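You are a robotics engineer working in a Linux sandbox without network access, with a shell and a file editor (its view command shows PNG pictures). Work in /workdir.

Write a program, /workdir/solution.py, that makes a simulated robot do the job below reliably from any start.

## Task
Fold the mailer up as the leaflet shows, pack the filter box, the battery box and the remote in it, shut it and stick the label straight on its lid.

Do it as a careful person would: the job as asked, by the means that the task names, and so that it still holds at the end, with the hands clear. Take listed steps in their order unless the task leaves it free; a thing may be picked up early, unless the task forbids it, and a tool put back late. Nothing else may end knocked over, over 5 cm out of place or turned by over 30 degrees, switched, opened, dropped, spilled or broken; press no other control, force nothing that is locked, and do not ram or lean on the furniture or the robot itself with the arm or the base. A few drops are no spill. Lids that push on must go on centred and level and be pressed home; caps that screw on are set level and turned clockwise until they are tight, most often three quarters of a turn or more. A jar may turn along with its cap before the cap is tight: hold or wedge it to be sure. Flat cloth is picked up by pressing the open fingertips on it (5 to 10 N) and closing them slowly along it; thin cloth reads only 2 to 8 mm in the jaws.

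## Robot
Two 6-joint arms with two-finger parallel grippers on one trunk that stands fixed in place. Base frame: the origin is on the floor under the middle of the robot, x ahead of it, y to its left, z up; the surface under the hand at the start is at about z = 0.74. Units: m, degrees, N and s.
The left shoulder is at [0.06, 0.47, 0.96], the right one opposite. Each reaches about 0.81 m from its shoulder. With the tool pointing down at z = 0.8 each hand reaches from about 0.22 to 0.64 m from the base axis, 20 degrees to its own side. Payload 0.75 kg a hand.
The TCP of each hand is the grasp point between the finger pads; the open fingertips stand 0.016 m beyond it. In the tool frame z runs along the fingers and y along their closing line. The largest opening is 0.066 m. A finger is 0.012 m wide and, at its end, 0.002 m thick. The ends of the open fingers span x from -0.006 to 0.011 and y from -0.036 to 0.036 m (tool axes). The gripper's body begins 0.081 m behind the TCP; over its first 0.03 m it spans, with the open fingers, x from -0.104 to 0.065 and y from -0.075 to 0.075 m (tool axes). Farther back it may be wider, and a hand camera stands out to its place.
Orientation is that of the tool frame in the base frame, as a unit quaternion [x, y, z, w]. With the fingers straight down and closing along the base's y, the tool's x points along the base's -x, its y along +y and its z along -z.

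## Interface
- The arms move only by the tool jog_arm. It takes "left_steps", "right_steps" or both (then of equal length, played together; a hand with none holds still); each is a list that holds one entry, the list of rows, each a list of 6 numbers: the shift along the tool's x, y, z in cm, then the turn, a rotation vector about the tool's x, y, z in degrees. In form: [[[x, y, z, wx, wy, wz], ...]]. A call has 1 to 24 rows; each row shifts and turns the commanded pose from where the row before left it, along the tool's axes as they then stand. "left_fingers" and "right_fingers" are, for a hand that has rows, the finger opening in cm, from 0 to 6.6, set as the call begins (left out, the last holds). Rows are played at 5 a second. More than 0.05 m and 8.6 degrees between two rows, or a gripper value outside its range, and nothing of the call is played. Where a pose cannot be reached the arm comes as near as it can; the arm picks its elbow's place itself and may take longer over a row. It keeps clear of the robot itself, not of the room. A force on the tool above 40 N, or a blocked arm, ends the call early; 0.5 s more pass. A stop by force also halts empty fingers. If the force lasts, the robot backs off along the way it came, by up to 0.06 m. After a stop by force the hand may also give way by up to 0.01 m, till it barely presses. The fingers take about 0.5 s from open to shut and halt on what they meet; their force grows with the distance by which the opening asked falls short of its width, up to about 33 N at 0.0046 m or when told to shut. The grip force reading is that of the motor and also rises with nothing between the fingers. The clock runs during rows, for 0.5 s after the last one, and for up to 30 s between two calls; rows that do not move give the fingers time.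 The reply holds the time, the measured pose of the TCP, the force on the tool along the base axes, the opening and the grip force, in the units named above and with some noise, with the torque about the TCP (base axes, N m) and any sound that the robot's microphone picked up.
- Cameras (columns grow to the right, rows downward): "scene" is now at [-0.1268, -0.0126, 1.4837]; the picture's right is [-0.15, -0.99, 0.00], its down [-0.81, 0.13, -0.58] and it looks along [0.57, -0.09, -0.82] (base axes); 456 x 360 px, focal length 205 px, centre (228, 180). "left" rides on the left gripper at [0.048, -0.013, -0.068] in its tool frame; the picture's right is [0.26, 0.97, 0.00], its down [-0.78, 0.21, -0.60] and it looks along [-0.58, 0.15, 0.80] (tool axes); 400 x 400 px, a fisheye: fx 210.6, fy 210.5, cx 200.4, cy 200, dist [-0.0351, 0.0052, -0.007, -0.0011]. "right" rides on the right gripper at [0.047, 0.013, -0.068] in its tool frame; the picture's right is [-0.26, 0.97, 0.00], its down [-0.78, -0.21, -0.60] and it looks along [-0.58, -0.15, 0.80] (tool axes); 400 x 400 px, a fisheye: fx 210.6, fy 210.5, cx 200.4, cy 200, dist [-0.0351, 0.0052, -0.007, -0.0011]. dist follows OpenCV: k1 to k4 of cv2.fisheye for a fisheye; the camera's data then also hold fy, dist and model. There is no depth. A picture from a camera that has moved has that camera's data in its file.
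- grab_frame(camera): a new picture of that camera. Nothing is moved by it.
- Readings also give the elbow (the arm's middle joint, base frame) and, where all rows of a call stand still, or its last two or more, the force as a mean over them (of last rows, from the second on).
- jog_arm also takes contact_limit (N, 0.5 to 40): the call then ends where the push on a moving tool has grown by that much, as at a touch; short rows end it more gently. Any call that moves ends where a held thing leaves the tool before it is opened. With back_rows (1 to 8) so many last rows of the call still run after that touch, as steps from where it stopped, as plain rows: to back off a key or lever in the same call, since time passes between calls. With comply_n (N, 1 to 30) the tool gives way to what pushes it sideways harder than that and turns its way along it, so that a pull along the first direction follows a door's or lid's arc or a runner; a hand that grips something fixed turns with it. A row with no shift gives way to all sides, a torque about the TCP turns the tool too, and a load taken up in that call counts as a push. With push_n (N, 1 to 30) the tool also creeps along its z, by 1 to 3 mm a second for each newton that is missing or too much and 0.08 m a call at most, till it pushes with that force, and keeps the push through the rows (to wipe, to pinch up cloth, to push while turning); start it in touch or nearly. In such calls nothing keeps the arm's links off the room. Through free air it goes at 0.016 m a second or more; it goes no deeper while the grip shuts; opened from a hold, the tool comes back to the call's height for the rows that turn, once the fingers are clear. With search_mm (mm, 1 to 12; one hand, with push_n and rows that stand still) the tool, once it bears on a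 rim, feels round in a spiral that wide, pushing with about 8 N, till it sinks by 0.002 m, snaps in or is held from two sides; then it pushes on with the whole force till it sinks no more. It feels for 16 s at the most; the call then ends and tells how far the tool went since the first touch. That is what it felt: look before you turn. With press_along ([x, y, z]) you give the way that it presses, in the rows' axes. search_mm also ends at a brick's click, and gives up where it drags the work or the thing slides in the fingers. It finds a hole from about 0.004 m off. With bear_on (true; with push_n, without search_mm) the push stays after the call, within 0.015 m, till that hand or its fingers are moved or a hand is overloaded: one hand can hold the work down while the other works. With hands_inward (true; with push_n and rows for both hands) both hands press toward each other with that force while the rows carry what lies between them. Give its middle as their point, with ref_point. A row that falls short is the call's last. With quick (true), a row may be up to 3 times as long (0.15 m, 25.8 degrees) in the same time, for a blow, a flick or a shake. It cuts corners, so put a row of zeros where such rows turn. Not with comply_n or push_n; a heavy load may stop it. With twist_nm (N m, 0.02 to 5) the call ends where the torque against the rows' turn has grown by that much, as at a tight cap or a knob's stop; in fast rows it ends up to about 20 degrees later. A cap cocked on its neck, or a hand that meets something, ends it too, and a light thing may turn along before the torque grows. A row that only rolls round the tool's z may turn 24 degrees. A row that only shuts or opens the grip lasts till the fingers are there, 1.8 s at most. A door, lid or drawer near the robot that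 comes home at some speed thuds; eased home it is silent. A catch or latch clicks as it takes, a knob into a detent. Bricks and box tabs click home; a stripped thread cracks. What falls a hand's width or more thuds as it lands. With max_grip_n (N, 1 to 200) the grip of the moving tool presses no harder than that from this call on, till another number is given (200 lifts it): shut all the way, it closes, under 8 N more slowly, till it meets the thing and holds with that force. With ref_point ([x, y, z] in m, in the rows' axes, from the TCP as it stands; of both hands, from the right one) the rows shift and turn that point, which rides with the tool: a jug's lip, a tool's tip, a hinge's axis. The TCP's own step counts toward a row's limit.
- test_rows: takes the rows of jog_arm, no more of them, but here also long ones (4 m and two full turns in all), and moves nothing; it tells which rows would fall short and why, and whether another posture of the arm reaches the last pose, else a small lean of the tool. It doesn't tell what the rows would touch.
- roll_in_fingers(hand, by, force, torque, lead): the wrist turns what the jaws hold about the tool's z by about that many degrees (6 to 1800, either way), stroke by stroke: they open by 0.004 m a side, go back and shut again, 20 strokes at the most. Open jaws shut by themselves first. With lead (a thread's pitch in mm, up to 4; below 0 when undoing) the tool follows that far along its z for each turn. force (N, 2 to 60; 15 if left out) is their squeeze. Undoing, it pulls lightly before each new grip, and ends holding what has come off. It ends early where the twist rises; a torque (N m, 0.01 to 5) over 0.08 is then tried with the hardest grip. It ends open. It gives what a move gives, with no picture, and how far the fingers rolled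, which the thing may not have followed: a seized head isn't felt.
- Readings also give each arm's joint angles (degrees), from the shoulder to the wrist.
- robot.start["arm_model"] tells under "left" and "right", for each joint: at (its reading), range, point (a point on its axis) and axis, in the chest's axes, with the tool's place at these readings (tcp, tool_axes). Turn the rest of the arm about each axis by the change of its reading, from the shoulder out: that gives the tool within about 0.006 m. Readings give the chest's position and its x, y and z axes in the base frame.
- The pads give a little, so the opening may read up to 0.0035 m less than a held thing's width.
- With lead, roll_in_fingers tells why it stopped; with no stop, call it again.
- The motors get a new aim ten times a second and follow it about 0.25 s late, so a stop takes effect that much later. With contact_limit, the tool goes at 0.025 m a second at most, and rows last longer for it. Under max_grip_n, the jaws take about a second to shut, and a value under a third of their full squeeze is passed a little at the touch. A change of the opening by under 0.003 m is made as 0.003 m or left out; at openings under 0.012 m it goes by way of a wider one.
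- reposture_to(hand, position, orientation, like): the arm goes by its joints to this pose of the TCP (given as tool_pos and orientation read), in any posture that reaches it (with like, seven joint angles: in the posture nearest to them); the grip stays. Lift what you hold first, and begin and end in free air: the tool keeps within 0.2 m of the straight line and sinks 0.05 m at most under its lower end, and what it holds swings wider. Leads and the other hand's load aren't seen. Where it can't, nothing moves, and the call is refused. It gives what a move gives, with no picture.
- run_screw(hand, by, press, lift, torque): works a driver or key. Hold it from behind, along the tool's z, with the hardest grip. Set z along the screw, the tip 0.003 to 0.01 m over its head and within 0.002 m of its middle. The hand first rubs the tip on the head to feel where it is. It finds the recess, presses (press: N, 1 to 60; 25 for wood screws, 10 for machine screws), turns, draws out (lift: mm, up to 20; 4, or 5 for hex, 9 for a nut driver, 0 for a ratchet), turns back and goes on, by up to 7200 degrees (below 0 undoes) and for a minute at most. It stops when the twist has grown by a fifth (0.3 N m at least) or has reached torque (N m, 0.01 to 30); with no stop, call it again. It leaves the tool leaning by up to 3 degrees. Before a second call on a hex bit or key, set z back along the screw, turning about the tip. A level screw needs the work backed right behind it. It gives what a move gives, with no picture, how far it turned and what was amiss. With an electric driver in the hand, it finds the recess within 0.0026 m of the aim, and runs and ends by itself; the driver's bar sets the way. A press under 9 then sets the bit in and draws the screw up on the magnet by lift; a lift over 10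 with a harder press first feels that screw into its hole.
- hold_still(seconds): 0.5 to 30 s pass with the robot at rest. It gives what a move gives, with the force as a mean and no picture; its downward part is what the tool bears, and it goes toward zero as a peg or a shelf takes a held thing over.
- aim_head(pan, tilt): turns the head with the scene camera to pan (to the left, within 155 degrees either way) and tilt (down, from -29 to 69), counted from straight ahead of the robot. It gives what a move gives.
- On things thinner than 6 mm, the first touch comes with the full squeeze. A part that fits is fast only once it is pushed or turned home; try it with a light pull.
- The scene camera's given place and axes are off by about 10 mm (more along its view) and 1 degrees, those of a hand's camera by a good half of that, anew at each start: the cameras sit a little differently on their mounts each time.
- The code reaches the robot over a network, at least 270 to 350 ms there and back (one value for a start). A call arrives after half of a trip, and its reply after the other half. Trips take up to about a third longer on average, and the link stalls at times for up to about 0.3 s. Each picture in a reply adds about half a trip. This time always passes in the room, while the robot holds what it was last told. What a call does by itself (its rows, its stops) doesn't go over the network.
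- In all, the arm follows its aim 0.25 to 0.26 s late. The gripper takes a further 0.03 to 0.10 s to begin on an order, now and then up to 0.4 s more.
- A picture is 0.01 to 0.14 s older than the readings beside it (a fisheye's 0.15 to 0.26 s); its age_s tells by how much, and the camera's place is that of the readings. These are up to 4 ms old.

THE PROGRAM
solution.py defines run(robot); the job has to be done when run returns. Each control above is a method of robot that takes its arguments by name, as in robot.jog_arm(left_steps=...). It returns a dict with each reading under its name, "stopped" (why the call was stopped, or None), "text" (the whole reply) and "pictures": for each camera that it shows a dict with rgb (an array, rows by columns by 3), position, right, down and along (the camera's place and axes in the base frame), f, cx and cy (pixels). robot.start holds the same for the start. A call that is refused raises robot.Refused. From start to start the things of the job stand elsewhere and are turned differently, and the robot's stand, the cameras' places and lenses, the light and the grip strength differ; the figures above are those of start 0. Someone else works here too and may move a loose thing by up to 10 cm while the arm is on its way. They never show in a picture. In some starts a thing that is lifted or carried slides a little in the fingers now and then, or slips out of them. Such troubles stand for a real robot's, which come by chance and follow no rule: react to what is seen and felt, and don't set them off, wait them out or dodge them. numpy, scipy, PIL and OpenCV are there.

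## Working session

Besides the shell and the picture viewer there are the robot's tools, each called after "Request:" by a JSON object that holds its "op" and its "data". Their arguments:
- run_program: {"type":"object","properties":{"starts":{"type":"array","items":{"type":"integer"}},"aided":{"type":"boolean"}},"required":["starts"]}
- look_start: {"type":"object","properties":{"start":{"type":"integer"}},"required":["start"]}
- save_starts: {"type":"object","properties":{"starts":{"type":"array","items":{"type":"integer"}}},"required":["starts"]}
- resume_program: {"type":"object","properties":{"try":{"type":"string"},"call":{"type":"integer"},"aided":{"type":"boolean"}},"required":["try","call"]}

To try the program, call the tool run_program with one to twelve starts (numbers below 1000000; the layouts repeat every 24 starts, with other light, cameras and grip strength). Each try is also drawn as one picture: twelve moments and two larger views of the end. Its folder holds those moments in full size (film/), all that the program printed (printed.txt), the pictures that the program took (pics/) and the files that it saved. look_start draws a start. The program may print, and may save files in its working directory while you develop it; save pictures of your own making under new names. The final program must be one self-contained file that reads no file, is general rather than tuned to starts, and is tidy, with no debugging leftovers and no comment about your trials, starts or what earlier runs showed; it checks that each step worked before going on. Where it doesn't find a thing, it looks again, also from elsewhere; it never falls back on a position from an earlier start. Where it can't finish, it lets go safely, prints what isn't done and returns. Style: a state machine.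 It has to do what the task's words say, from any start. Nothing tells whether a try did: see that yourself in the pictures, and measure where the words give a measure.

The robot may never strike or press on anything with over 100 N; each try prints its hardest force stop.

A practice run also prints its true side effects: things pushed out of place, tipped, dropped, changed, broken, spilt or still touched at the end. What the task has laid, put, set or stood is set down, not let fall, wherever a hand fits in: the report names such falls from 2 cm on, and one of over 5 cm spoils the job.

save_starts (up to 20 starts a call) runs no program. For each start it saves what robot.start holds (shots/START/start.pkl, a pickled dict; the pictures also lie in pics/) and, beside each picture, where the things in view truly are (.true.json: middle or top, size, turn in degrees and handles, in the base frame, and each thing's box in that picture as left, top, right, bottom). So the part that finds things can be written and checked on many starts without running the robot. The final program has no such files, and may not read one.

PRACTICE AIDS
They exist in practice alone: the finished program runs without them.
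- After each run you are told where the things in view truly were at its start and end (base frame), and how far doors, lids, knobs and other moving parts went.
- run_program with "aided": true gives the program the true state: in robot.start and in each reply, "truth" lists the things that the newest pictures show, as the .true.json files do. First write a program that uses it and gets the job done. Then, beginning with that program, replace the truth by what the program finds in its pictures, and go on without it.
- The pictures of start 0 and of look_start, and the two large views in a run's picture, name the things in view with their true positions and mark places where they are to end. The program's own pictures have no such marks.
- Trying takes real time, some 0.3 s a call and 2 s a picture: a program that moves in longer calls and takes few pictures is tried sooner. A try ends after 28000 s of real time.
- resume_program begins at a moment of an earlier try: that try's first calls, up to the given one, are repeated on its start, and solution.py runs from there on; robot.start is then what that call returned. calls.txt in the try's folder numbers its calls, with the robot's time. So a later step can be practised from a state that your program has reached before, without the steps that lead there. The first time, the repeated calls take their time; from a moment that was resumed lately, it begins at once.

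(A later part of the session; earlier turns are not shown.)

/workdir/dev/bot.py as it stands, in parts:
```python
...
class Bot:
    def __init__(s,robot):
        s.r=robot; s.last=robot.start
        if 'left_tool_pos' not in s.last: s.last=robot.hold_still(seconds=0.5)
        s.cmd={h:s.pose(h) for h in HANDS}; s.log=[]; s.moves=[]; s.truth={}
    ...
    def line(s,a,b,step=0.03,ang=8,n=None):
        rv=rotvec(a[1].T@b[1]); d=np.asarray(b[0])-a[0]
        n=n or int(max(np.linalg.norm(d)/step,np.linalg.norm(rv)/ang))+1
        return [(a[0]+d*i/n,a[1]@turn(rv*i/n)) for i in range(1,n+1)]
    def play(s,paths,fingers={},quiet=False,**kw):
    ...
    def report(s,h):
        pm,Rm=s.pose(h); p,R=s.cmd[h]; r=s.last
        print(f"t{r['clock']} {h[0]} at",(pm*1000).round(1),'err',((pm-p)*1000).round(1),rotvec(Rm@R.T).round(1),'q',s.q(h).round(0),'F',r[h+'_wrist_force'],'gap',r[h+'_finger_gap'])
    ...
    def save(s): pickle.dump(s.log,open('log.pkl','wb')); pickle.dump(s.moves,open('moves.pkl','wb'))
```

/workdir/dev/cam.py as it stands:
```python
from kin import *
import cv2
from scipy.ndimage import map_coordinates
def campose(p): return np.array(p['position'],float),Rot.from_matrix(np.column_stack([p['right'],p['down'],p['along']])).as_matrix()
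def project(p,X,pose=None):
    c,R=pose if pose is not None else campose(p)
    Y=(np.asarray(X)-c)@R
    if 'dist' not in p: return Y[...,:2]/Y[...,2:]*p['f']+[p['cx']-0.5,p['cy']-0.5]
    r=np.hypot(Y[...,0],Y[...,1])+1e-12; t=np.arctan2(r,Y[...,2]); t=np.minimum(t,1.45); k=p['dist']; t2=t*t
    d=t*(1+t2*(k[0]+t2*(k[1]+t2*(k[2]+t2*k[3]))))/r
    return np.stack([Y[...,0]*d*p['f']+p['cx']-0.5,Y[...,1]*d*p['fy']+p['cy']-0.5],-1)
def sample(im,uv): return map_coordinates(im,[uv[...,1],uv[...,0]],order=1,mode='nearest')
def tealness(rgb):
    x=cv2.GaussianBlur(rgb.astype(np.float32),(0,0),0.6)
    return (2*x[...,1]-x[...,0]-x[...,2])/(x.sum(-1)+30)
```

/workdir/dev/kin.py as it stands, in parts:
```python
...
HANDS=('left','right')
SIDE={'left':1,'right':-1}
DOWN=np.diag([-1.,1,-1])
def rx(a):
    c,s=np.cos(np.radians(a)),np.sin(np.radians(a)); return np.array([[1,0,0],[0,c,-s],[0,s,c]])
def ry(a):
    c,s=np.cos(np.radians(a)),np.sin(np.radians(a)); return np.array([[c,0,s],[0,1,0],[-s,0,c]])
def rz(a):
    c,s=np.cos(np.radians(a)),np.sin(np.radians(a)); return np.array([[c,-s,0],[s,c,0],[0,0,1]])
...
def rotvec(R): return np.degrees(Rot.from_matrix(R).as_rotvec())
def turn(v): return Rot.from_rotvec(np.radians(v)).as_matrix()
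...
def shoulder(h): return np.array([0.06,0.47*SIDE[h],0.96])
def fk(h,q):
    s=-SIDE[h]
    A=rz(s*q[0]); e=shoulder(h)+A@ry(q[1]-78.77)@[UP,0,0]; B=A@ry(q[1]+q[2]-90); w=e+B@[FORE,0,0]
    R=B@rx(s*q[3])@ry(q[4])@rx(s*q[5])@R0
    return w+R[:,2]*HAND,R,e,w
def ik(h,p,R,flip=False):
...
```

```bash
cd /workdir; cat > dev/armfit.py <<'EOF'
from cam import *
import pickle,sys
from scipy.optimize import least_squares
D=pickle.load(open('/workdir/viz/calib.pkl','rb'))
MV={st:pickle.load(open(f'/workdir/runs/006_start{st}/moves.pkl','rb')) for st in (5,11,2)}
def axes(h,q):
    s=-SIDE[h]; A=rz(s*q[0]); B=A@ry(q[1]+q[2]-90); C=B@rx(s*q[3]); p,R,e,w=fk(h,q); sh=shoulder(h)
    return np.array([[0,0,s],A[:,1],A[:,1],s*B[:,0],C[:,1],s*R[:,2]]),np.array([sh,sh,e,w,w,w]),p,R
def grav(h,q):
    ax,pt,p,R=axes(h,q); sh,e,w=pt[0],pt[2],pt[3]
    M=[(1,0.8,sh+(e-sh)*0.68),(2,0.32,e+(w-e)*0.35),(3,0.41,e+(w-e)*0.84),(4,0.11,w+R[:,2]*0.047),(5,0.65,w+R[:,2]*0.1-R[:,0]*0.01)]
    return np.array([sum(ax[j]@np.cross(c-pt[j],[0,0,-9.81*m]) for k,m,c in M if k>=j) for j in range(6)])
if __name__=='__main__':
  np.set_printoptions(precision=2)
  for st in (5,11,2):
    for h in HANDS:
        S=[p for p in D if p['st']==st and p['cam']==h and p['e']<0.4 and p['n']>130]
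        for p in S:
            s=p['state']; tp=np.array(s[h+'_tool_pos']); Rt=Rot.from_quat(s[h+'_orientation']).as_matrix(); p['q']=ik(h,tp,Rt)
            c,R=campose(p); p['mc']=Rt.T@(c-tp); p['mR']=Rt.T@R; p['g']=grav(h,p['q'])
            path=MV[st][p['nmove']-1][0][h]; p['qc']=ik(h,*path[-1]); p['dq']=p['qc']-ik(h,*path[max(-5,-len(path))])
        def res(x,mode):
            out=[]
            for p in S:
                q=p['q']+x[:6]+x[12:18]*p['g']*(mode>0)+x[18:24]*(np.tanh(p['dq']/0.5)*(mode==2)+np.tanh(p['g']/0.03)*(mode==3))
                tp,Rt,_,_=fk(h,q); c=tp+Rt@(p['mc']+x[6:9]/1000); R=Rt@turn(x[9:12])@p['mR']
                tip=p['mR'].T@([0,0,0.1]-p['mc'])
                out.append(np.r_[(c+R@tip-p['ps'][0]-p['ps'][1]@tip)*1000+x[24:27],rotvec(R@p['ps'][1].T)*3])
            return np.r_[np.ravel(out),x[:24]*0.1,x[24:]]
        print(st,h,len(S),'raw',res(np.zeros(27),0)[:-27].reshape(-1,6).mean(0),res(np.zeros(27),0)[:-27].reshape(-1,6).std(0))
        for mode in (0,1,2,3):
            r=least_squares(res,np.zeros(27),args=(mode,),loss='soft_l1'); x=r.x
            print('  ',mode,r.fun[:-27].reshape(-1,6).std(0),x[:6],x[6:12],x[12:18],x[18:24] if mode>1 else '')
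EOF
cd dev; time python3 armfit.py
```

```text
5 left 25 raw [  1.42  10.92  -0.71   6.18   0.69 -10.23] [3.71 4.61 2.32 2.56 1.18 1.48]
   0 [0.26 0.29 0.36 0.29 0.29 0.29] [-0.33  0.15 -0.1   0.95 -2.87  1.45] [ 2.8  -3.73  2.41  0.78  0.5  -0.51] [-0. -0.  0.  0. -0.  0.] 
   1 [0.22 0.32 0.32 0.28 0.29 0.28] [-0.3  -0.09 -0.2   0.96 -2.9   1.55] [ 2.79 -3.63  2.38  0.78  0.51 -0.45] [ 0.    0.02  0.08 -0.   -0.33 -0.95] 
   2 [0.21 0.31 0.31 0.28 0.29 0.28] [-0.3  -0.1  -0.1   0.94 -2.89  1.65] [ 2.83 -3.53  2.42  0.77  0.51 -0.35] [-0.    0.02  0.04 -0.08 -0.26 -0.71] [ 0.    0.01 -0.01 -0.01  0.01 -0.01]
   3 [0.23 0.32 0.31 0.28 0.29 0.28] [-0.3  -0.04 -0.11  0.94 -2.9   1.58] [ 2.8  -3.61  2.38  0.77  0.51 -0.43] [ 0.    0.02  0.08  0.06 -0.25  0.37] [-0.   -0.04 -0.11 -0.04 -0.01 -0.07]
5 right 26 raw [  3.5    9.49   9.05   9.99   7.39 -12.81] [6.57 3.41 5.04 1.5  1.88 2.67]
   0 [0.21 0.42 0.34 0.52 0.33 0.36] [ 1.39  0.28 -0.1  -4.76  0.69 -0.12] [ 3.24  0.16 -1.91 -0.06  0.31 -0.59] [ 0.  0. -0. -0.  0. -0.] 
   1 [0.24 0.39 0.29 0.54 0.3  0.32] [ 1.39  0.75 -0.58 -4.86  0.65 -0.1 ] [ 3.22  0.13 -2.45 -0.09  0.32 -0.54] [ 0.   -0.04  0.12 -0.28 -0.04 -3.89] 
   2 [0.25 0.37 0.29 0.55 0.31 0.31] [ 1.38  0.84 -0.62 -4.85  0.65 -0.25] [ 3.18  0.22 -2.6  -0.09  0.32 -0.43] [-0.   -0.05  0.12 -0.3  -0.08 -2.81] [-0.01 -0.   -0.01 -0.   -0.01  0.04]
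   3 [0.24 0.39 0.29 0.54 0.3  0.32] [ 1.39  0.38 -0.29 -4.86  0.64 -0.11] [ 3.22  0.15 -2.48 -0.09  0.32 -0.51] [-0.   -0.04  0.12 -0.28 -0.09 -2.05] [ 0.    0.38 -0.29 -0.01  0.01 -0.11]
11 left 26 raw [ 1.33  3.46 -5.75  4.73  4.17 -7.84] [4.44 4.33 3.15 2.49 0.76 1.31]
   0 [0.42 0.32 0.42 0.46 0.39 0.32] [ 0.16 -0.14 -0.   -0.31 -2.85  0.58] [ 7.77  1.15 -4.16  0.08 -0.05 -1.57] [ 0. -0.  0. -0.  0. -0.] 
   1 [0.37 0.36 0.36 0.43 0.39 0.29] [ 0.21 -0.52  0.48 -0.29 -2.82  0.43] [ 7.82  0.87 -4.4   0.06 -0.06 -1.78] [ 0.    0.04 -0.11 -0.07 -0.4  -2.81] 
   2 [0.34 0.31 0.37 0.42 0.39 0.28] [ 0.18 -0.58  0.76 -0.25 -2.8   0.31] [ 7.74  0.76 -4.    0.05 -0.07 -1.87] [ 0.    0.04 -0.19  0.03 -0.34 -2.88] [ 0.   -0.   -0.03  0.   -0.03 -0.02]
   3 [0.34 0.36 0.37 0.43 0.4  0.28] [ 0.2  -0.26  0.24 -0.28 -2.82  0.33] [ 7.8   0.76 -4.36  0.05 -0.06 -1.89] [-0.    0.04 -0.12 -0.15 -0.23 -0.31] [ 0.   -0.26  0.24  0.02 -0.04 -0.13]
11 right 23 raw [ -5.12 -13.95   5.97  -7.48  -3.22   2.83] [6.53 5.1  4.74 1.3  2.19 1.99]
   0 [0.6  0.47 0.69 0.93 0.54 0.27] [-0.86 -0.35  0.01  3.05 -0.04 -0.52] [-10.46   1.34  14.11   0.27   0.23  -0.87] [-0.  0.  0.  0.  0. -0.] 
   1 [0.52 0.48 0.68 0.82 0.48 0.3 ] [-0.89 -0.75  0.7   3.17  0.06 -0.6 ] [-10.31   1.62  14.07   0.34   0.19  -0.83] [ 0.    0.05 -0.24  0.12 -0.24 -0.25] 
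   2 [0.52 0.49 0.65 0.82 0.47 0.31] [-0.88 -0.71  0.76  3.19  0.05 -0.7 ] [-10.31   1.69  14.04   0.34   0.19  -0.73] [-0.    0.05 -0.26  0.19 -0.24 -0.35] [-0.01  0.01 -0.02  0.01 -0.   -0.  ]
   3 [0.52 0.49 0.67 0.82 0.48 0.31] [-0.89 -0.37  0.35  3.15  0.06 -0.58] [-10.3    1.61  14.05   0.34   0.18  -0.85] [ 0.    0.05 -0.23  0.21 -0.28 -0.55] [-0.   -0.37  0.35 -0.05  0.    0.01]
2 left 24 raw [ 1.7   1.02  2.69 -5.28 12.81  8.57] [3.91 3.67 3.64 2.41 1.53 2.26]
   0 [0.31 0.3  0.53 0.38 0.42 0.31] [ 1.27  0.34 -0.31 -3.87 -2.06  0.25] [ 2.4  -2.91 -3.6  -0.52  0.32  0.96] [-0.  0. -0.  0.  0.  0.] 
   1 [0.31 0.31 0.52 0.37 0.37 0.31] [ 1.29  0.28 -0.46 -3.93 -2.08  0.41] [ 2.46 -2.76 -4.06 -0.52  0.33  1.08] [ 0.    0.01  0.06 -0.3  -0.33 -1.1 ] 
   2 [0.29 0.32 0.52 0.36 0.38 0.28] [ 1.32  0.36 -0.5  -3.95 -2.1   0.36] [ 2.45 -2.85 -4.23 -0.52  0.34  1.02] [ 0.    0.    0.05 -0.35 -0.34 -0.77] [-0.02 -0.01 -0.01 -0.    0.   -0.01]
   3 [0.31 0.31 0.52 0.37 0.38 0.31] [ 1.29  0.14 -0.23 -3.94 -2.08  0.43] [ 2.46 -2.76 -4.06 -0.52  0.33  1.09] [-0.    0.01  0.06 -0.3  -0.28 -0.08] [-0.    0.14 -0.23 -0.01 -0.01 -0.06]
2 right 25 raw [ 1.63 -1.1   6.15  0.91  3.53  0.07] [2.85 1.88 2.62 1.7  0.79 1.09]
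   0 [0.36 0.28 0.3  0.41 0.42 0.3 ] [ 0.67  0.07  0.06 -1.4  -1.29 -0.9 ] [ 1.85 -1.6   2.14 -0.32  0.22  1.81] [ 0.  0.  0. -0. -0. -0.] 
   1 [0.35 0.3  0.29 0.41 0.37 0.26] [ 0.7  -0.12  0.1  -1.39 -1.33 -0.94] [ 1.9  -1.49  1.77 -0.3   0.23  1.91] [-0.    0.02  0.02 -0.1  -0.39 -3.75] 
   2 [0.31 0.32 0.27 0.41 0.35 0.25] [ 0.7   0.    0.03 -1.36 -1.35 -1.08] [ 1.89 -1.38  1.44 -0.29  0.23  2.02] [ 0.    0.01  0.02 -0.05 -0.38 -3.05] [-0.02  0.    0.    0.02  0.    0.03]
   3 [0.35 0.29 0.29 0.4  0.37 0.25] [ 0.7  -0.07  0.06 -1.38 -1.34 -0.93] [ 1.91 -1.48  1.78 -0.29  0.22  1.93] [-0.    0.02  0.02  0.02 -0.18  0.38] [-0.   -0.07  0.06 -0.05 -0.04 -0.25]
real	0m22.771s
user	0m22.838s
sys	0m0.093s
```

```bash
cd /workdir/dev; python3 -c "import matplotlib; print(matplotlib.__version__)"; python3 -c "import mujoco"; cat > fric.py <<'EOF'
from armfit import *
im=np.full((600,1800,3),255,np.uint8)
for p in D:
    h=p['cam'];st=p['st'];s=p['state']; q=np.delete(s[h+'_joint angles'],2)
    path=MV[st][p['nmove']-1][0][h]
    if len(path)<6: continue
    qc=ik(h,*path[-1]); dq=qc-ik(h,*path[-6]); g=grav(h,q)
    col={5:(255,0,0),11:(0,160,0),2:(0,0,255)}[st]
    for j in range(6):
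        cv2.circle(im,(int(j*300+150+np.clip(dq[j],-14,14)*10),int(150-(q[j]-qc[j])*80)),3,col,-1 if h=='left' else 1)
        cv2.circle(im,(int(j*300+150+g[j]*[1,18,35,200,200,1000][j]),int(450-(q[j]-qc[j])*80)),3,col,-1 if h=='left' else 1)
for j in range(6):
    cv2.line(im,(j*300,0),(j*300,600),0,2); cv2.line(im,(j*300+150,0),(j*300+150,600),(180,)*3)
for y in (70,150,230,370,450,530): cv2.line(im,(0,y),(1800,y),(180,)*3)
cv2.imwrite('/workdir/viz/a.png',im)
EOF
python3 fric.py
```

```text
Traceback (most recent call last):
  File "<string>", line 1, in <module>
    import matplotlib; print(matplotlib.__version__)
    ^^^^^^^^^^^^^^^^^
ModuleNotFoundError: No module named 'matplotlib'
```

View /workdir/viz/a.png

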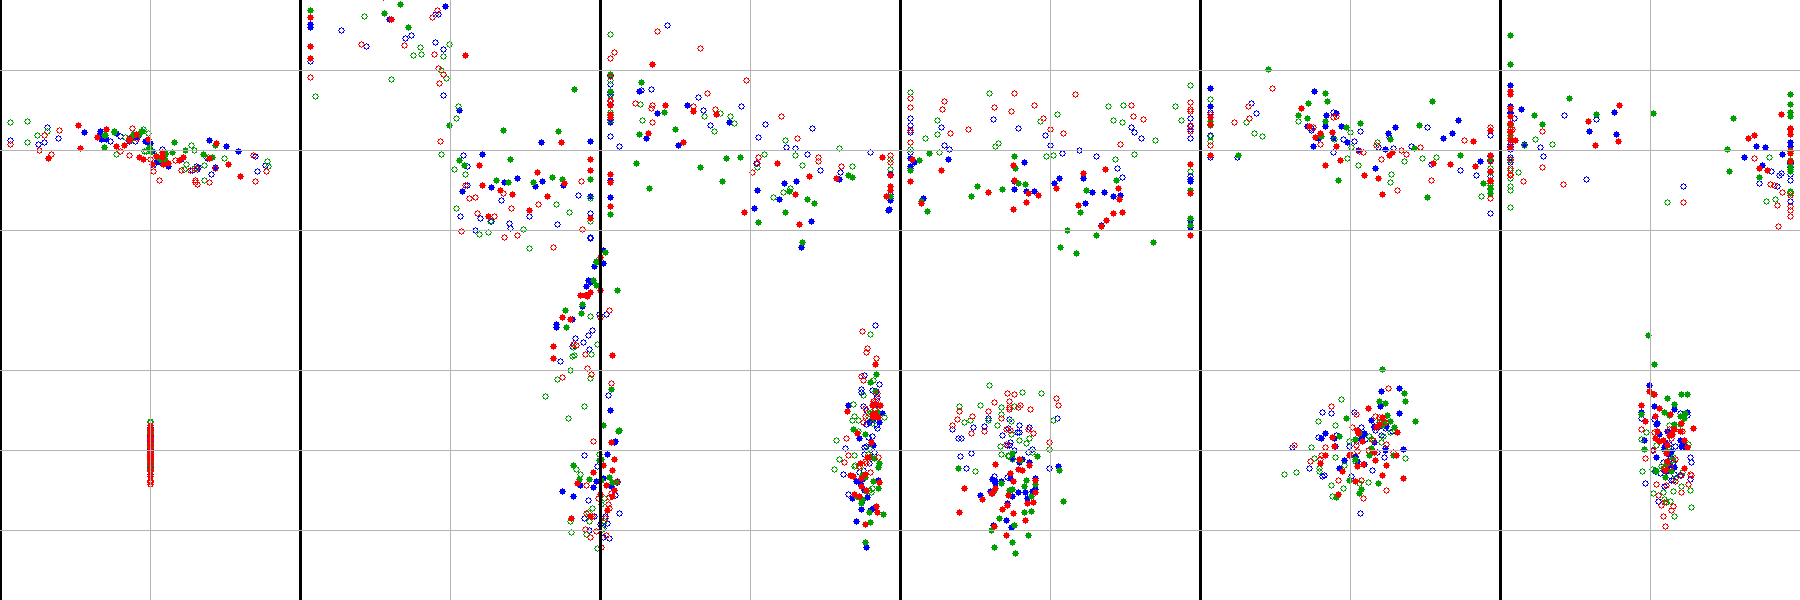

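```bash
cd /workdir
cat > solution.py <<'EOF'
import sys; sys.path.insert(0,'/workdir/dev')
from bot import *
def run(robot):
    b=Bot(robot); rng=np.random.default_rng(int(robot.start['left_tool_pos'][0]*1e4))
    try:
        for h in HANDS:
            p=np.array([0.33,0.25*SIDE[h],1.0])
            b.last=robot.reposture_to(hand=h,position=list(p),orientation=[0,1,0,0]); b.cmd[h]=(p,DOWN); b.report(h)
        for n in range(150):
            paths={}; rows=int(rng.integers(1,6))
            for h in HANDS:
              while True:
                if n%6==0:
                    p=np.array([rng.uniform(0.27,0.55),SIDE[h]*(rng.uniform(-0.05,0.15) if (n//6+SIDE[h]//2)%2 else rng.uniform(0.25,0.3)),rng.uniform(0.86,0.95)])
                    R=turn([-SIDE[h]*rng.uniform(-5,55),rng.uniform(-30,35),0])@rz(-SIDE[h]*rng.uniform(-100,110))@DOWN
                    path=b.line(b.cmd[h],(p,R),0.02,6)
                else:
                    sc=rng.choice([0.002,0.005,0.015])
                    p=b.cmd[h][0]+rng.normal(0,sc,3); R=turn(rng.normal(0,sc*200,3))@b.cmd[h][1]
                    path=b.line(b.cmd[h],(p,R),n=max(rows,len(b.line(b.cmd[h],(p,R)))))
                Q=[ik(h,*x) for x in path]
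                if p[2]<0.85 or any(q is None or q[2]<35 or q[4]<15 or q[4]>118 or abs(q[5])>168 or abs(q[3])>110 for q in Q): continue
                paths[h]=path; break
            b.play(paths,quiet=True)
            if n%10==0: b.play({h:[b.cmd[h]]*5 for h in HANDS},quiet=True)
    finally: b.save()
EOF
```

```text
(no output)
```

Request:
{"op": "run_program", "data": {"starts": [5,11], "aided": true}}

```text
start 5: the program ran to its end; ended at 337 s after 167 calls; force stops 0; side effects: none; picture: runs/007_start5/film.png
truly, at the start (base frame, m): mailer middle [0.349, -0.001, 0.742], turned -90.0 degrees; filter box middle [0.467, 0.324, 0.756], turned -74.0 degrees; mailer inside top [0.353, -0.001, 0.743], turned -90.0 degrees; battery box middle [0.544, 0.345, 0.757], turned -68.0 degrees; remote middle [0.393, 0.303, 0.757], turned -81.0 degrees; label middle [0.306, -0.354, 0.815], turned -90.0 degrees; mailer right outer wall middle [0.348, -0.121, 0.742], turned to -0.0 degrees (shut 90.0, open 0.0); mailer back wall middle [0.432, -0.001, 0.741], turned to 0.0 degrees (shut 90.0, open 0.0); mailer right back ear middle [0.43, -0.109, 0.741], turned to 0.0 degrees (shut 90.0, open 0.0); mailer front wall middle [0.266, 0.0, 0.742], turned to -0.0 degrees (shut 90.0, open 0.0); mailer right front ear middle [0.267, -0.108, 0.742], turned to -0.0 degrees (shut 90.0, open 0.0); mailer right wall top middle [0.348, -0.156, 0.742], turned to -0.0 degrees (shut 90.0, open 0.0); mailer right inner wall middle [0.348, -0.19, 0.742], turned to -0.0 degrees (shut 90.0, open 0.0); mailer left inner wall middle [0.349, 0.188, 0.741], turned to -0.0 degrees (shut 90.0, open 0.0); mailer left wall top middle [0.349, 0.154, 0.742], turned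 to -0.0 degrees (shut 90.0, open 0.0); mailer lid middle [0.513, -0.002, 0.741], turned to -0.0 degrees (shut 90.0, open 0.0)
truly, at the end (base frame, m): mailer middle [0.349, -0.001, 0.742], turned -90.0 degrees; filter box middle [0.467, 0.324, 0.756], turned -74.0 degrees; mailer inside top [0.353, -0.001, 0.743], turned -90.0 degrees; battery box middle [0.544, 0.345, 0.757], turned -68.0 degrees; remote middle [0.393, 0.303, 0.757], turned -81.0 degrees; label middle [0.306, -0.354, 0.815], turned -90.0 degrees; mailer right back ear middle [0.43, -0.109, 0.741], turned to 0.0 degrees (shut 90.0, open 0.0); mailer right lid wing middle [0.512, -0.102, 0.741], turned to 0.0 degrees (shut 90.0, open 0.0); mailer right outer wall middle [0.348, -0.121, 0.742], turned to -0.0 degrees (shut 90.0, open 0.0); mailer right wall top middle [0.348, -0.156, 0.742], turned to -0.0 degrees (shut 90.0, open 0.0); mailer right inner wall middle [0.348, -0.19, 0.742], turned to -0.0 degrees (shut 90.0, open 0.0); mailer back wall middle [0.432, -0.001, 0.741], turned to 0.0 degrees (shut 90.0, open 0.0); order board middle [0.462, 0.322, 0.744], turned -75.0 degrees; mailer lid middle [0.513, -0.002, 0.741], turned to -0.0 degrees (shut 90.0, open 0.0); mailer right front ear middle [0.267, -0.108, 0.742], turned to -0.0 degrees (shut 90.0, open 0.0); mailer tuck flap middle [0.591, -0.002, 0.741], turned to -0.0 degrees (shut 90.0, open 0.0)
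truly, parts that move: mailer right outer wall turns from 90 (shut) to 0 (open) degrees: -0 at the start, -0 to -0 on the way, -0 at the end; mailer back wall turns from 90 (shut) to 0 (open) degrees: 0 at the start, 0 to 0 on the way, 0 at the end; mailer right back ear turns from 90 (shut) to 0 (open) degrees: 0 at the start, 0 to 0 on the way, 0 at the end; mailer front wall turns from 90 (shut) to 0 (open) degrees: -0 at the start, -0 to -0 on the way, -0 at the end; mailer right front ear turns from 90 (shut) to 0 (open) degrees: -0 at the start, -0 to -0 on the way, -0 at the end; mailer right wall top turns from 90 (shut) to 0 (open) degrees: -0 at the start, -0 to -0 on the way, -0 at the end; mailer right inner wall turns from 90 (shut) to 0 (open) degrees: -0 at the start, -0 to -0 on the way, -0 at the end; mailer left inner wall turns from 90 (shut) to 0 (open) degrees: -0 at the start, -0 to -0 on the way, -0 at the end
t1.2 l at [330.3 248.9 989.9] err [  0.3  -1.1 -10.1] [1.4 1.4 0. ] q [ 39.   1. 102.  -0.  79.  39.] F [12.4, -11.4, 3.4] gap 0.0659
t3.5 r at [ 330.1 -247.9  988.6] err [  0.1   2.1 -11.4] [-1.1  1.5  0. ] q [ 39.   1. 103.   0.  78.  39.] F [9.9, 8.9, 2.5] gap 0.0659

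start 11: the program ran to its end; ended at 345 s after 175 calls; force stops 0; side effects: none; picture: runs/007_start11/film.png
truly, at the start (base frame, m): mailer middle [0.331, -0.056, 0.741], turned -89.0 degrees; filter box middle [0.424, 0.338, 0.756], turned 163.0 degrees; mailer inside top [0.335, -0.056, 0.743], turned -89.0 degrees; battery box middle [0.401, 0.262, 0.756], turned 170.0 degrees; remote middle [0.447, 0.412, 0.756], turned 157.0 degrees; label middle [0.311, -0.388, 0.815], turned -56.0 degrees; mailer back wall middle [0.414, -0.054, 0.741], turned to -0.0 degrees (shut 90.0, open 0.0); mailer front wall middle [0.248, -0.058, 0.741], turned to 0.0 degrees (shut 90.0, open 0.0); mailer left outer wall middle [0.328, 0.064, 0.741], turned to -0.0 degrees (shut 90.0, open 0.0); mailer left back ear middle [0.41, 0.053, 0.741], turned to 0.0 degrees (shut 90.0, open 0.0); mailer right outer wall middle [0.334, -0.176, 0.741], turned to -0.0 degrees (shut 90.0, open 0.0); mailer right back ear middle [0.415, -0.162, 0.741], turned to 0.0 degrees (shut 90.0, open 0.0); mailer left front ear middle [0.247, 0.05, 0.741], turned to -0.0 degrees (shut 90.0, open 0.0); mailer lid middle [0.495, -0.052, 0.741], turned to -0.0 degrees (shut 90.0, open 0.0); mailer left wall top middle [0.328, 0.099, 0.741], turned to -0.0 degrees (shut 90.0, open 0.0); mailer right front ear middle [0.252, -0.165, 0.741], turned to -0.0 degrees (shut 90.0, open 0.0)
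truly, at the end (base frame, m): mailer middle [0.331, -0.056, 0.741], turned -89.0 degrees; filter box middle [0.424, 0.338, 0.756], turned 163.0 degrees; mailer inside top [0.335, -0.056, 0.743], turned -89.0 degrees; battery box middle [0.401, 0.262, 0.756], turned 170.0 degrees; remote middle [0.447, 0.412, 0.756], turned 157.0 degrees; label middle [0.311, -0.388, 0.815], turned -56.0 degrees; order board middle [0.426, 0.343, 0.744], turned 163.0 degrees; mailer back wall middle [0.414, -0.054, 0.741], turned to -0.0 degrees (shut 90.0, open 0.0); mailer lid middle [0.495, -0.052, 0.741], turned to -0.0 degrees (shut 90.0, open 0.0); mailer left lid wing middle [0.493, 0.048, 0.741], turned to 0.0 degrees (shut 90.0, open 0.0); mailer left back ear middle [0.41, 0.053, 0.741], turned to 0.0 degrees (shut 90.0, open 0.0); mailer left inner wall middle [0.327, 0.133, 0.741], turned to -0.0 degrees (shut 90.0, open 0.0); mailer tuck flap middle [0.573, -0.051, 0.741], turned to -0.0 degrees (shut 90.0, open 0.0); mailer right lid wing middle [0.497, -0.153, 0.741], turned to 0.0 degrees (shut 90.0, open 0.0); mailer left outer wall middle [0.328, 0.064, 0.741], turned to -0.0 degrees (shut 90.0, open 0.0); mailer right back ear middle [0.415, -0.162, 0.741], turned to 0.0 degrees (shut 90.0, open 0.0)
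truly, parts that move: mailer back wall turns from 90 (shut) to 0 (open) degrees: -0 at the start, -0 to -0 on the way, -0 at the end; mailer front wall turns from 90 (shut) to 0 (open) degrees: 0 at the start, 0 to 0 on the way, 0 at the end; mailer left outer wall turns from 90 (shut) to 0 (open) degrees: -0 at the start, -0 to -0 on the way, -0 at the end; mailer left back ear turns from 90 (shut) to 0 (open) degrees: 0 at the start, 0 to 0 on the way, 0 at the end; mailer right outer wall turns from 90 (shut) to 0 (open) degrees: -0 at the start, -0 to -0 on the way, -0 at the end; mailer right back ear turns from 90 (shut) to 0 (open) degrees: 0 at the start, 0 to 0 on the way, 0 at the end; mailer left front ear turns from 90 (shut) to 0 (open) degrees: -0 at the start, -0 to -0 on the way, -0 at the end; mailer lid turns from 90 (shut) to 0 (open) degrees: -0 at the start, -0 to -0 on the way, -0 at the end
t1.2 l at [331.7 250.6 990.4] err [ 1.7  0.6 -9.6] [ 1.3  1.5 -0.1] q [ 39.   1. 102.   0.  79.  39.] F [12.2, -9.0, 4.2] gap 0.066
t3.4 r at [ 329.8 -247.9  989.1] err [ -0.2   2.1 -10.9] [-1.1  1.4  0. ] q [ 40.   1. 103.   0.  78.  39.] F [11.2, 10.4, 3.5] gap 0.066
```

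```bash
cd /workdir/dev; cat >> kin.py <<'EOF'
def axes(h,q):
    s=-SIDE[h]; A=rz(s*q[0]); B=A@ry(q[1]+q[2]-90); C=B@rx(s*q[3]); p,R,e,w=fk(h,q); sh=shoulder(h)
    return np.array([[0,0,s],A[:,1],A[:,1],s*B[:,0],C[:,1],s*R[:,2]]),np.array([sh,sh,e,w,w,w]),p,R
def grav(h,q):
    ax,pt,p,R=axes(h,q); sh,e,w=pt[0],pt[2],pt[3]
    M=[(1,0.8,sh+(e-sh)*0.68),(2,0.32,e+(w-e)*0.35),(3,0.41,e+(w-e)*0.84),(4,0.11,w+R[:,2]*0.047),(5,0.65,w+R[:,2]*0.1-R[:,0]*0.01)]
    return np.array([sum(ax[j]@np.cross(c-pt[j],[0,0,-9.81*m]) for k,m,c in M if k>=j) for j in range(6)])
EOF
cat > fric2.py <<'EOF'
from kin import *
import pickle,cv2,glob
im=np.full((900,1800,3),255,np.uint8); ALL=[]
for ci,f in enumerate(sorted(glob.glob('/workdir/runs/007_*/moves.pkl'))):
  MV=pickle.load(open(f,'rb'))
  for h in HANDS:
    prev=None; rows=[]
    for paths,s in MV:
        if s['stopped']: break
        q=np.delete(s[h+'_joint angles'],2); Q=np.array([ik(h,*x) for x in paths[h]]); qc=Q[-1]; g=grav(h,q)
        ax,pt,p,R=axes(h,q); tau=(np.cross(ax,p-pt)@s[h+'_wrist_force'])+ax@s[h+'_wrist_torque']
        rows.append((q,Q,g,tau))
        if prev is not None:
          dq=q-prev; col=[(255,0,0),(0,0,255)][ci]
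          for j in range(6):
            e=(q[j]-qc[j])*[200,50,100,200,200,200][j]
            cv2.circle(im,(int(j*300+150+np.clip(dq[j],-2.8,2.8)*50),int(150-e)),2,col,-1 if h=='left' else 1)
            if abs(dq[j])>0.25: cv2.circle(im,(int(j*300+150+g[j]*[1,14,28,120,120,1000][j]),int(450-e)),2,col,-1 if h=='left' else 1)
            cv2.circle(im,(int(j*300+150+tau[j]*[100,25,50,200,200,400][j]),int(750-e)),2,col,-1 if h=='left' else 1)
        prev=q
    ALL.append(rows)
    E=np.array([r[0]-r[1][-1] for r in rows]); T=np.array([r[3] for r in rows]); G=np.array([r[2] for r in rows])
    print(len(rows),[np.linalg.lstsq(np.c_[T[:,j],G[:,j],G[:,j]*0+1],E[:,j])[0].round(2) for j in range(6)])
pickle.dump(ALL,open('/workdir/viz/fric.pkl','wb'))
for j in range(6):
    cv2.line(im,(j*300,0),(j*300,900),0,2); cv2.line(im,(j*300+150,0),(j*300+150,900),(180,)*3)
for y in (150,450,750): cv2.line(im,(0,y),(1800,y),(180,)*3)
cv2.imwrite('/workdir/viz/a.png',im)
EOF
python3 fric2.py
```

```text
173 [array([0.01, 0.  , 0.06]), array([-0.1 , -0.06,  1.48]), array([ 0.11,  0.29, -0.58]), array([ 0.03,  0.81, -0.09]), array([-0.06,  0.08, -0.03]), array([ 1.42,  1.28, -0.14])]
173 [array([0.03, 0.  , 0.18]), array([ 0.03, -0.09,  1.66]), array([0.12, 0.05, 0.21]), array([-0.14,  1.05, -0.2 ]), array([-0.07,  0.67, -0.16]), array([-0.69,  2.27,  0.  ])]
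165 [array([ 0.03,  0.  , -0.05]), array([ 0.06, -0.  ,  1.05]), array([ 0.11,  0.32, -0.56]), array([-0.05,  1.12,  0.06]), array([-0.05,  0.09, -0.02]), array([ 0.8 ,  6.65, -0.18])]
165 [array([ 0.01,  0.  , -0.13]), array([0.22, 0.05, 0.77]), array([ 0.09,  0.14, -0.08]), array([ 0.04,  0.31, -0.24]), array([-0.02,  0.44, -0.17]), array([-0.49, -3.59,  0.1 ])]
```

View /workdir/viz/a.png

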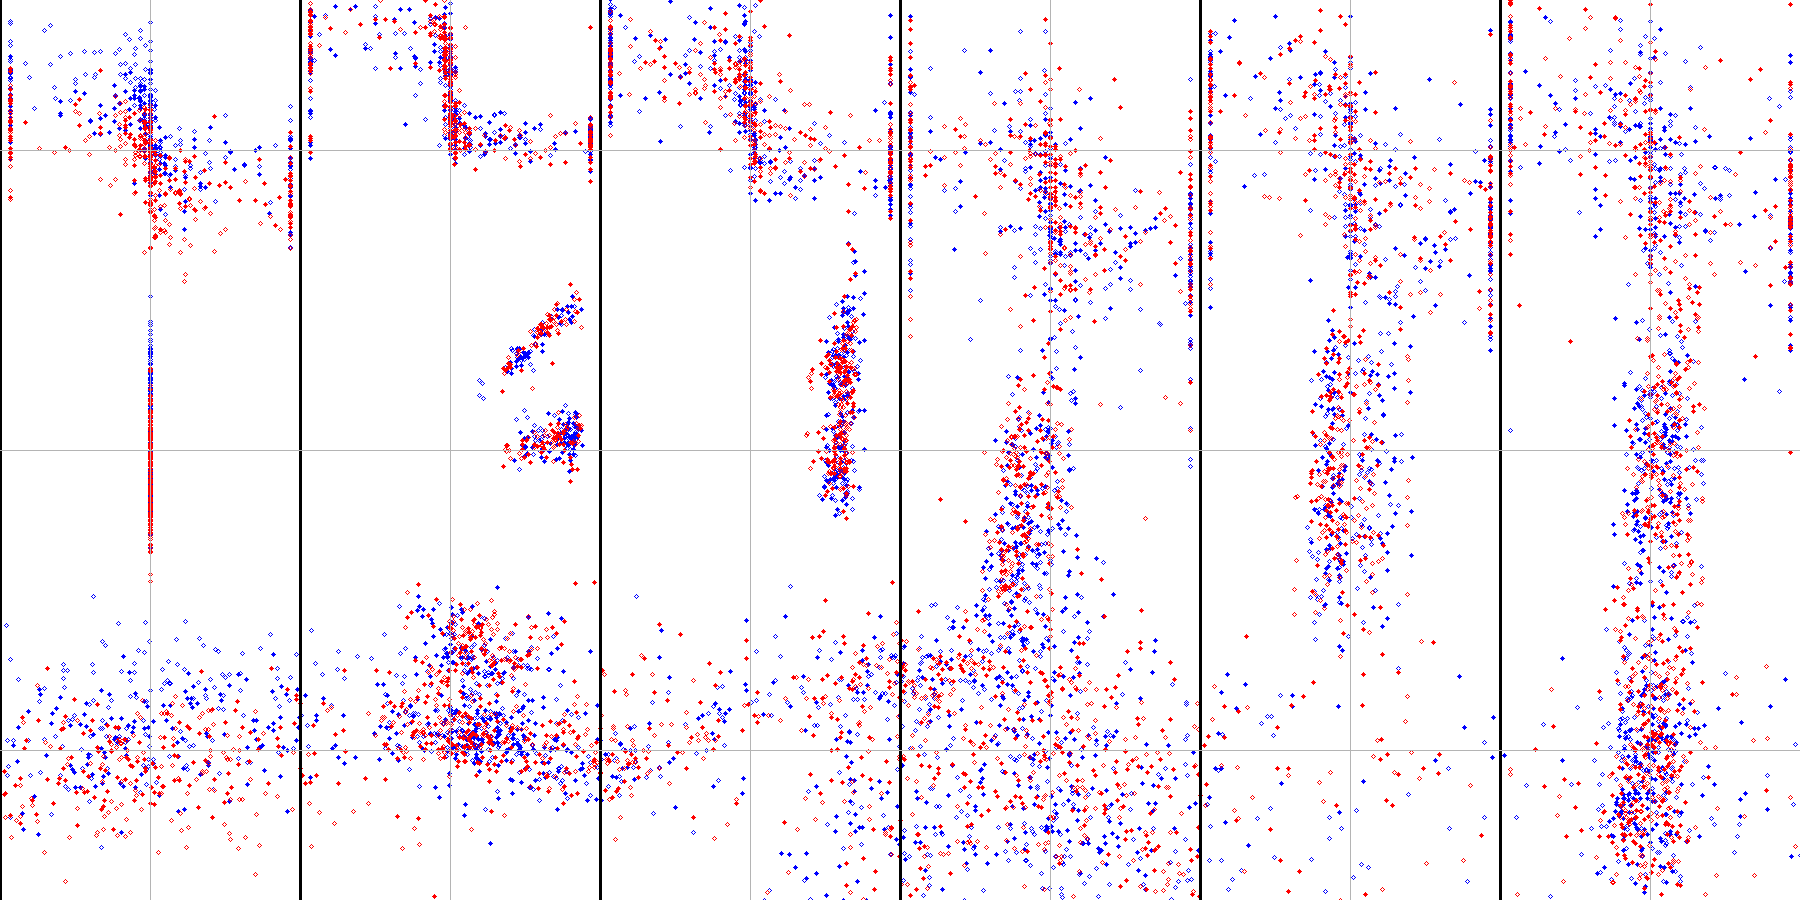

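```bash
cd /workdir/dev; cat > fric3.py <<'EOF'
from kin import *
import pickle,cv2,glob
from scipy.optimize import least_squares
np.set_printoptions(precision=2)
im=np.full((900,1800,3),255,np.uint8); ALL=[]
for ci,f in enumerate(sorted(glob.glob('/workdir/runs/007_*/moves.pkl'))):
  MV=pickle.load(open(f,'rb'))
  for h in HANDS:
    q=np.array([np.delete(s[h+'_joint angles'],2) for _,s in MV]); G=np.array([grav(h,x) for x in q]); dq=np.diff(q,axis=0,prepend=q[:1])
    T=[]
    for x,(_,s) in zip(q,MV):
        ax,pt,p,R=axes(h,x); T.append((np.cross(ax,p-pt)@s[h+'_wrist_force'])+ax@s[h+'_wrist_torque'])
    T=np.array(T)
    p0=np.array([0.33,0.25*SIDE[h],1.0])
    def E(x):
        Rr=turn(x[3:6]); return q-np.array([ik(h,p0+Rr@(pa[h][-1][0]-p0)+x[:3]/1000,Rr@pa[h][-1][1]) for pa,_ in MV])
    def res(x,show=0):
        e=E(x); out=[]
        for j in range(6):
            m=np.abs(dq[:,j])>0.35; sg=np.sign(dq[m,j]); g=G[m,j]
            A=np.c_[sg,sg*abs(g)]; c=np.linalg.lstsq(A,e[m,j])[0]; out.append(e[m,j]-A@c)
            if show: print('  ',j,c,out[-1].std().round(2),end='')
        return np.concatenate(out)
    r=least_squares(res,np.zeros(6)); print(h,r.x); res(r.x,1); print()
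    EE=E(r.x); col=[(255,0,0),(0,0,255)][ci]
    for i in range(len(q)):
          for j in range(6):
            e=EE[i,j]*[200,70,150,200,200,200][j]
            cv2.circle(im,(int(j*300+150+np.clip(dq[i,j],-2.8,2.8)*50),int(150-e)),2,col,-1 if h=='left' else 1)
            if abs(dq[i,j])>0.25: cv2.circle(im,(int(j*300+150+G[i,j]*[1,14,28,120,120,1000][j]),int(450-e)),2,col,-1 if h=='left' else 1)
            cv2.circle(im,(int(j*300+150+T[i,j]*[50,25,30,60,60,400][j]),int(750-e)),2,col,-1 if h=='left' else 1)
for j in range(6):
    cv2.line(im,(j*300,0),(j*300,900),0,2); cv2.line(im,(j*300+150,0),(j*300+150,900),(180,)*3)
for y in (150,450,750): cv2.line(im,(0,y),(1800,y),(180,)*3)
cv2.imwrite('/workdir/viz/a.png',cv2.resize(im,None,fx=0.8,fy=0.8,interpolation=cv2.INTER_AREA))
EOF
python3 fric3.py
```

```text
left [ 0.03  0.14 -7.09  0.69  0.81 -0.17]
   0 [-0.15  0.  ] 0.12   1 [-0.8 -0. ] 0.58   2 [ 0.2  -0.22] 0.43   3 [-0.15 -0.22] 0.37   4 [-0.28  0.28] 0.35   5 [-0.27  3.42] 0.33
right [-0.58  0.48 -6.69 -0.8   0.71  0.19]
   0 [-0.22  0.  ] 0.14   1 [-0.79 -0.  ] 0.44   2 [-0.12 -0.11] 0.32   3 [-0.2  -0.15] 0.43   4 [-0.25 -0.06] 0.28   5 [-0.22  0.21] 0.41
left [-0.16  0.31 -6.98  0.67  0.94  0.04]
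   0 [-0.13  0.  ] 0.14   1 [-0.51 -0.06] 0.64   2 [ 0.06 -0.16] 0.43   3 [-0.17  0.02] 0.43   4 [-0.43  1.01] 0.3   5 [-0.21 -0.74] 0.44
right [ 0.78 -0.7  -7.51 -0.88  0.82 -0.32]
   0 [-0.17  0.  ] 0.14   1 [-0.96 -0.01] 0.34   2 [ 0.08 -0.14] 0.28   3 [-0.18 -0.07] 0.45   4 [-0.16 -0.19] 0.3   5 [-0.19 -4.21] 0.42
```

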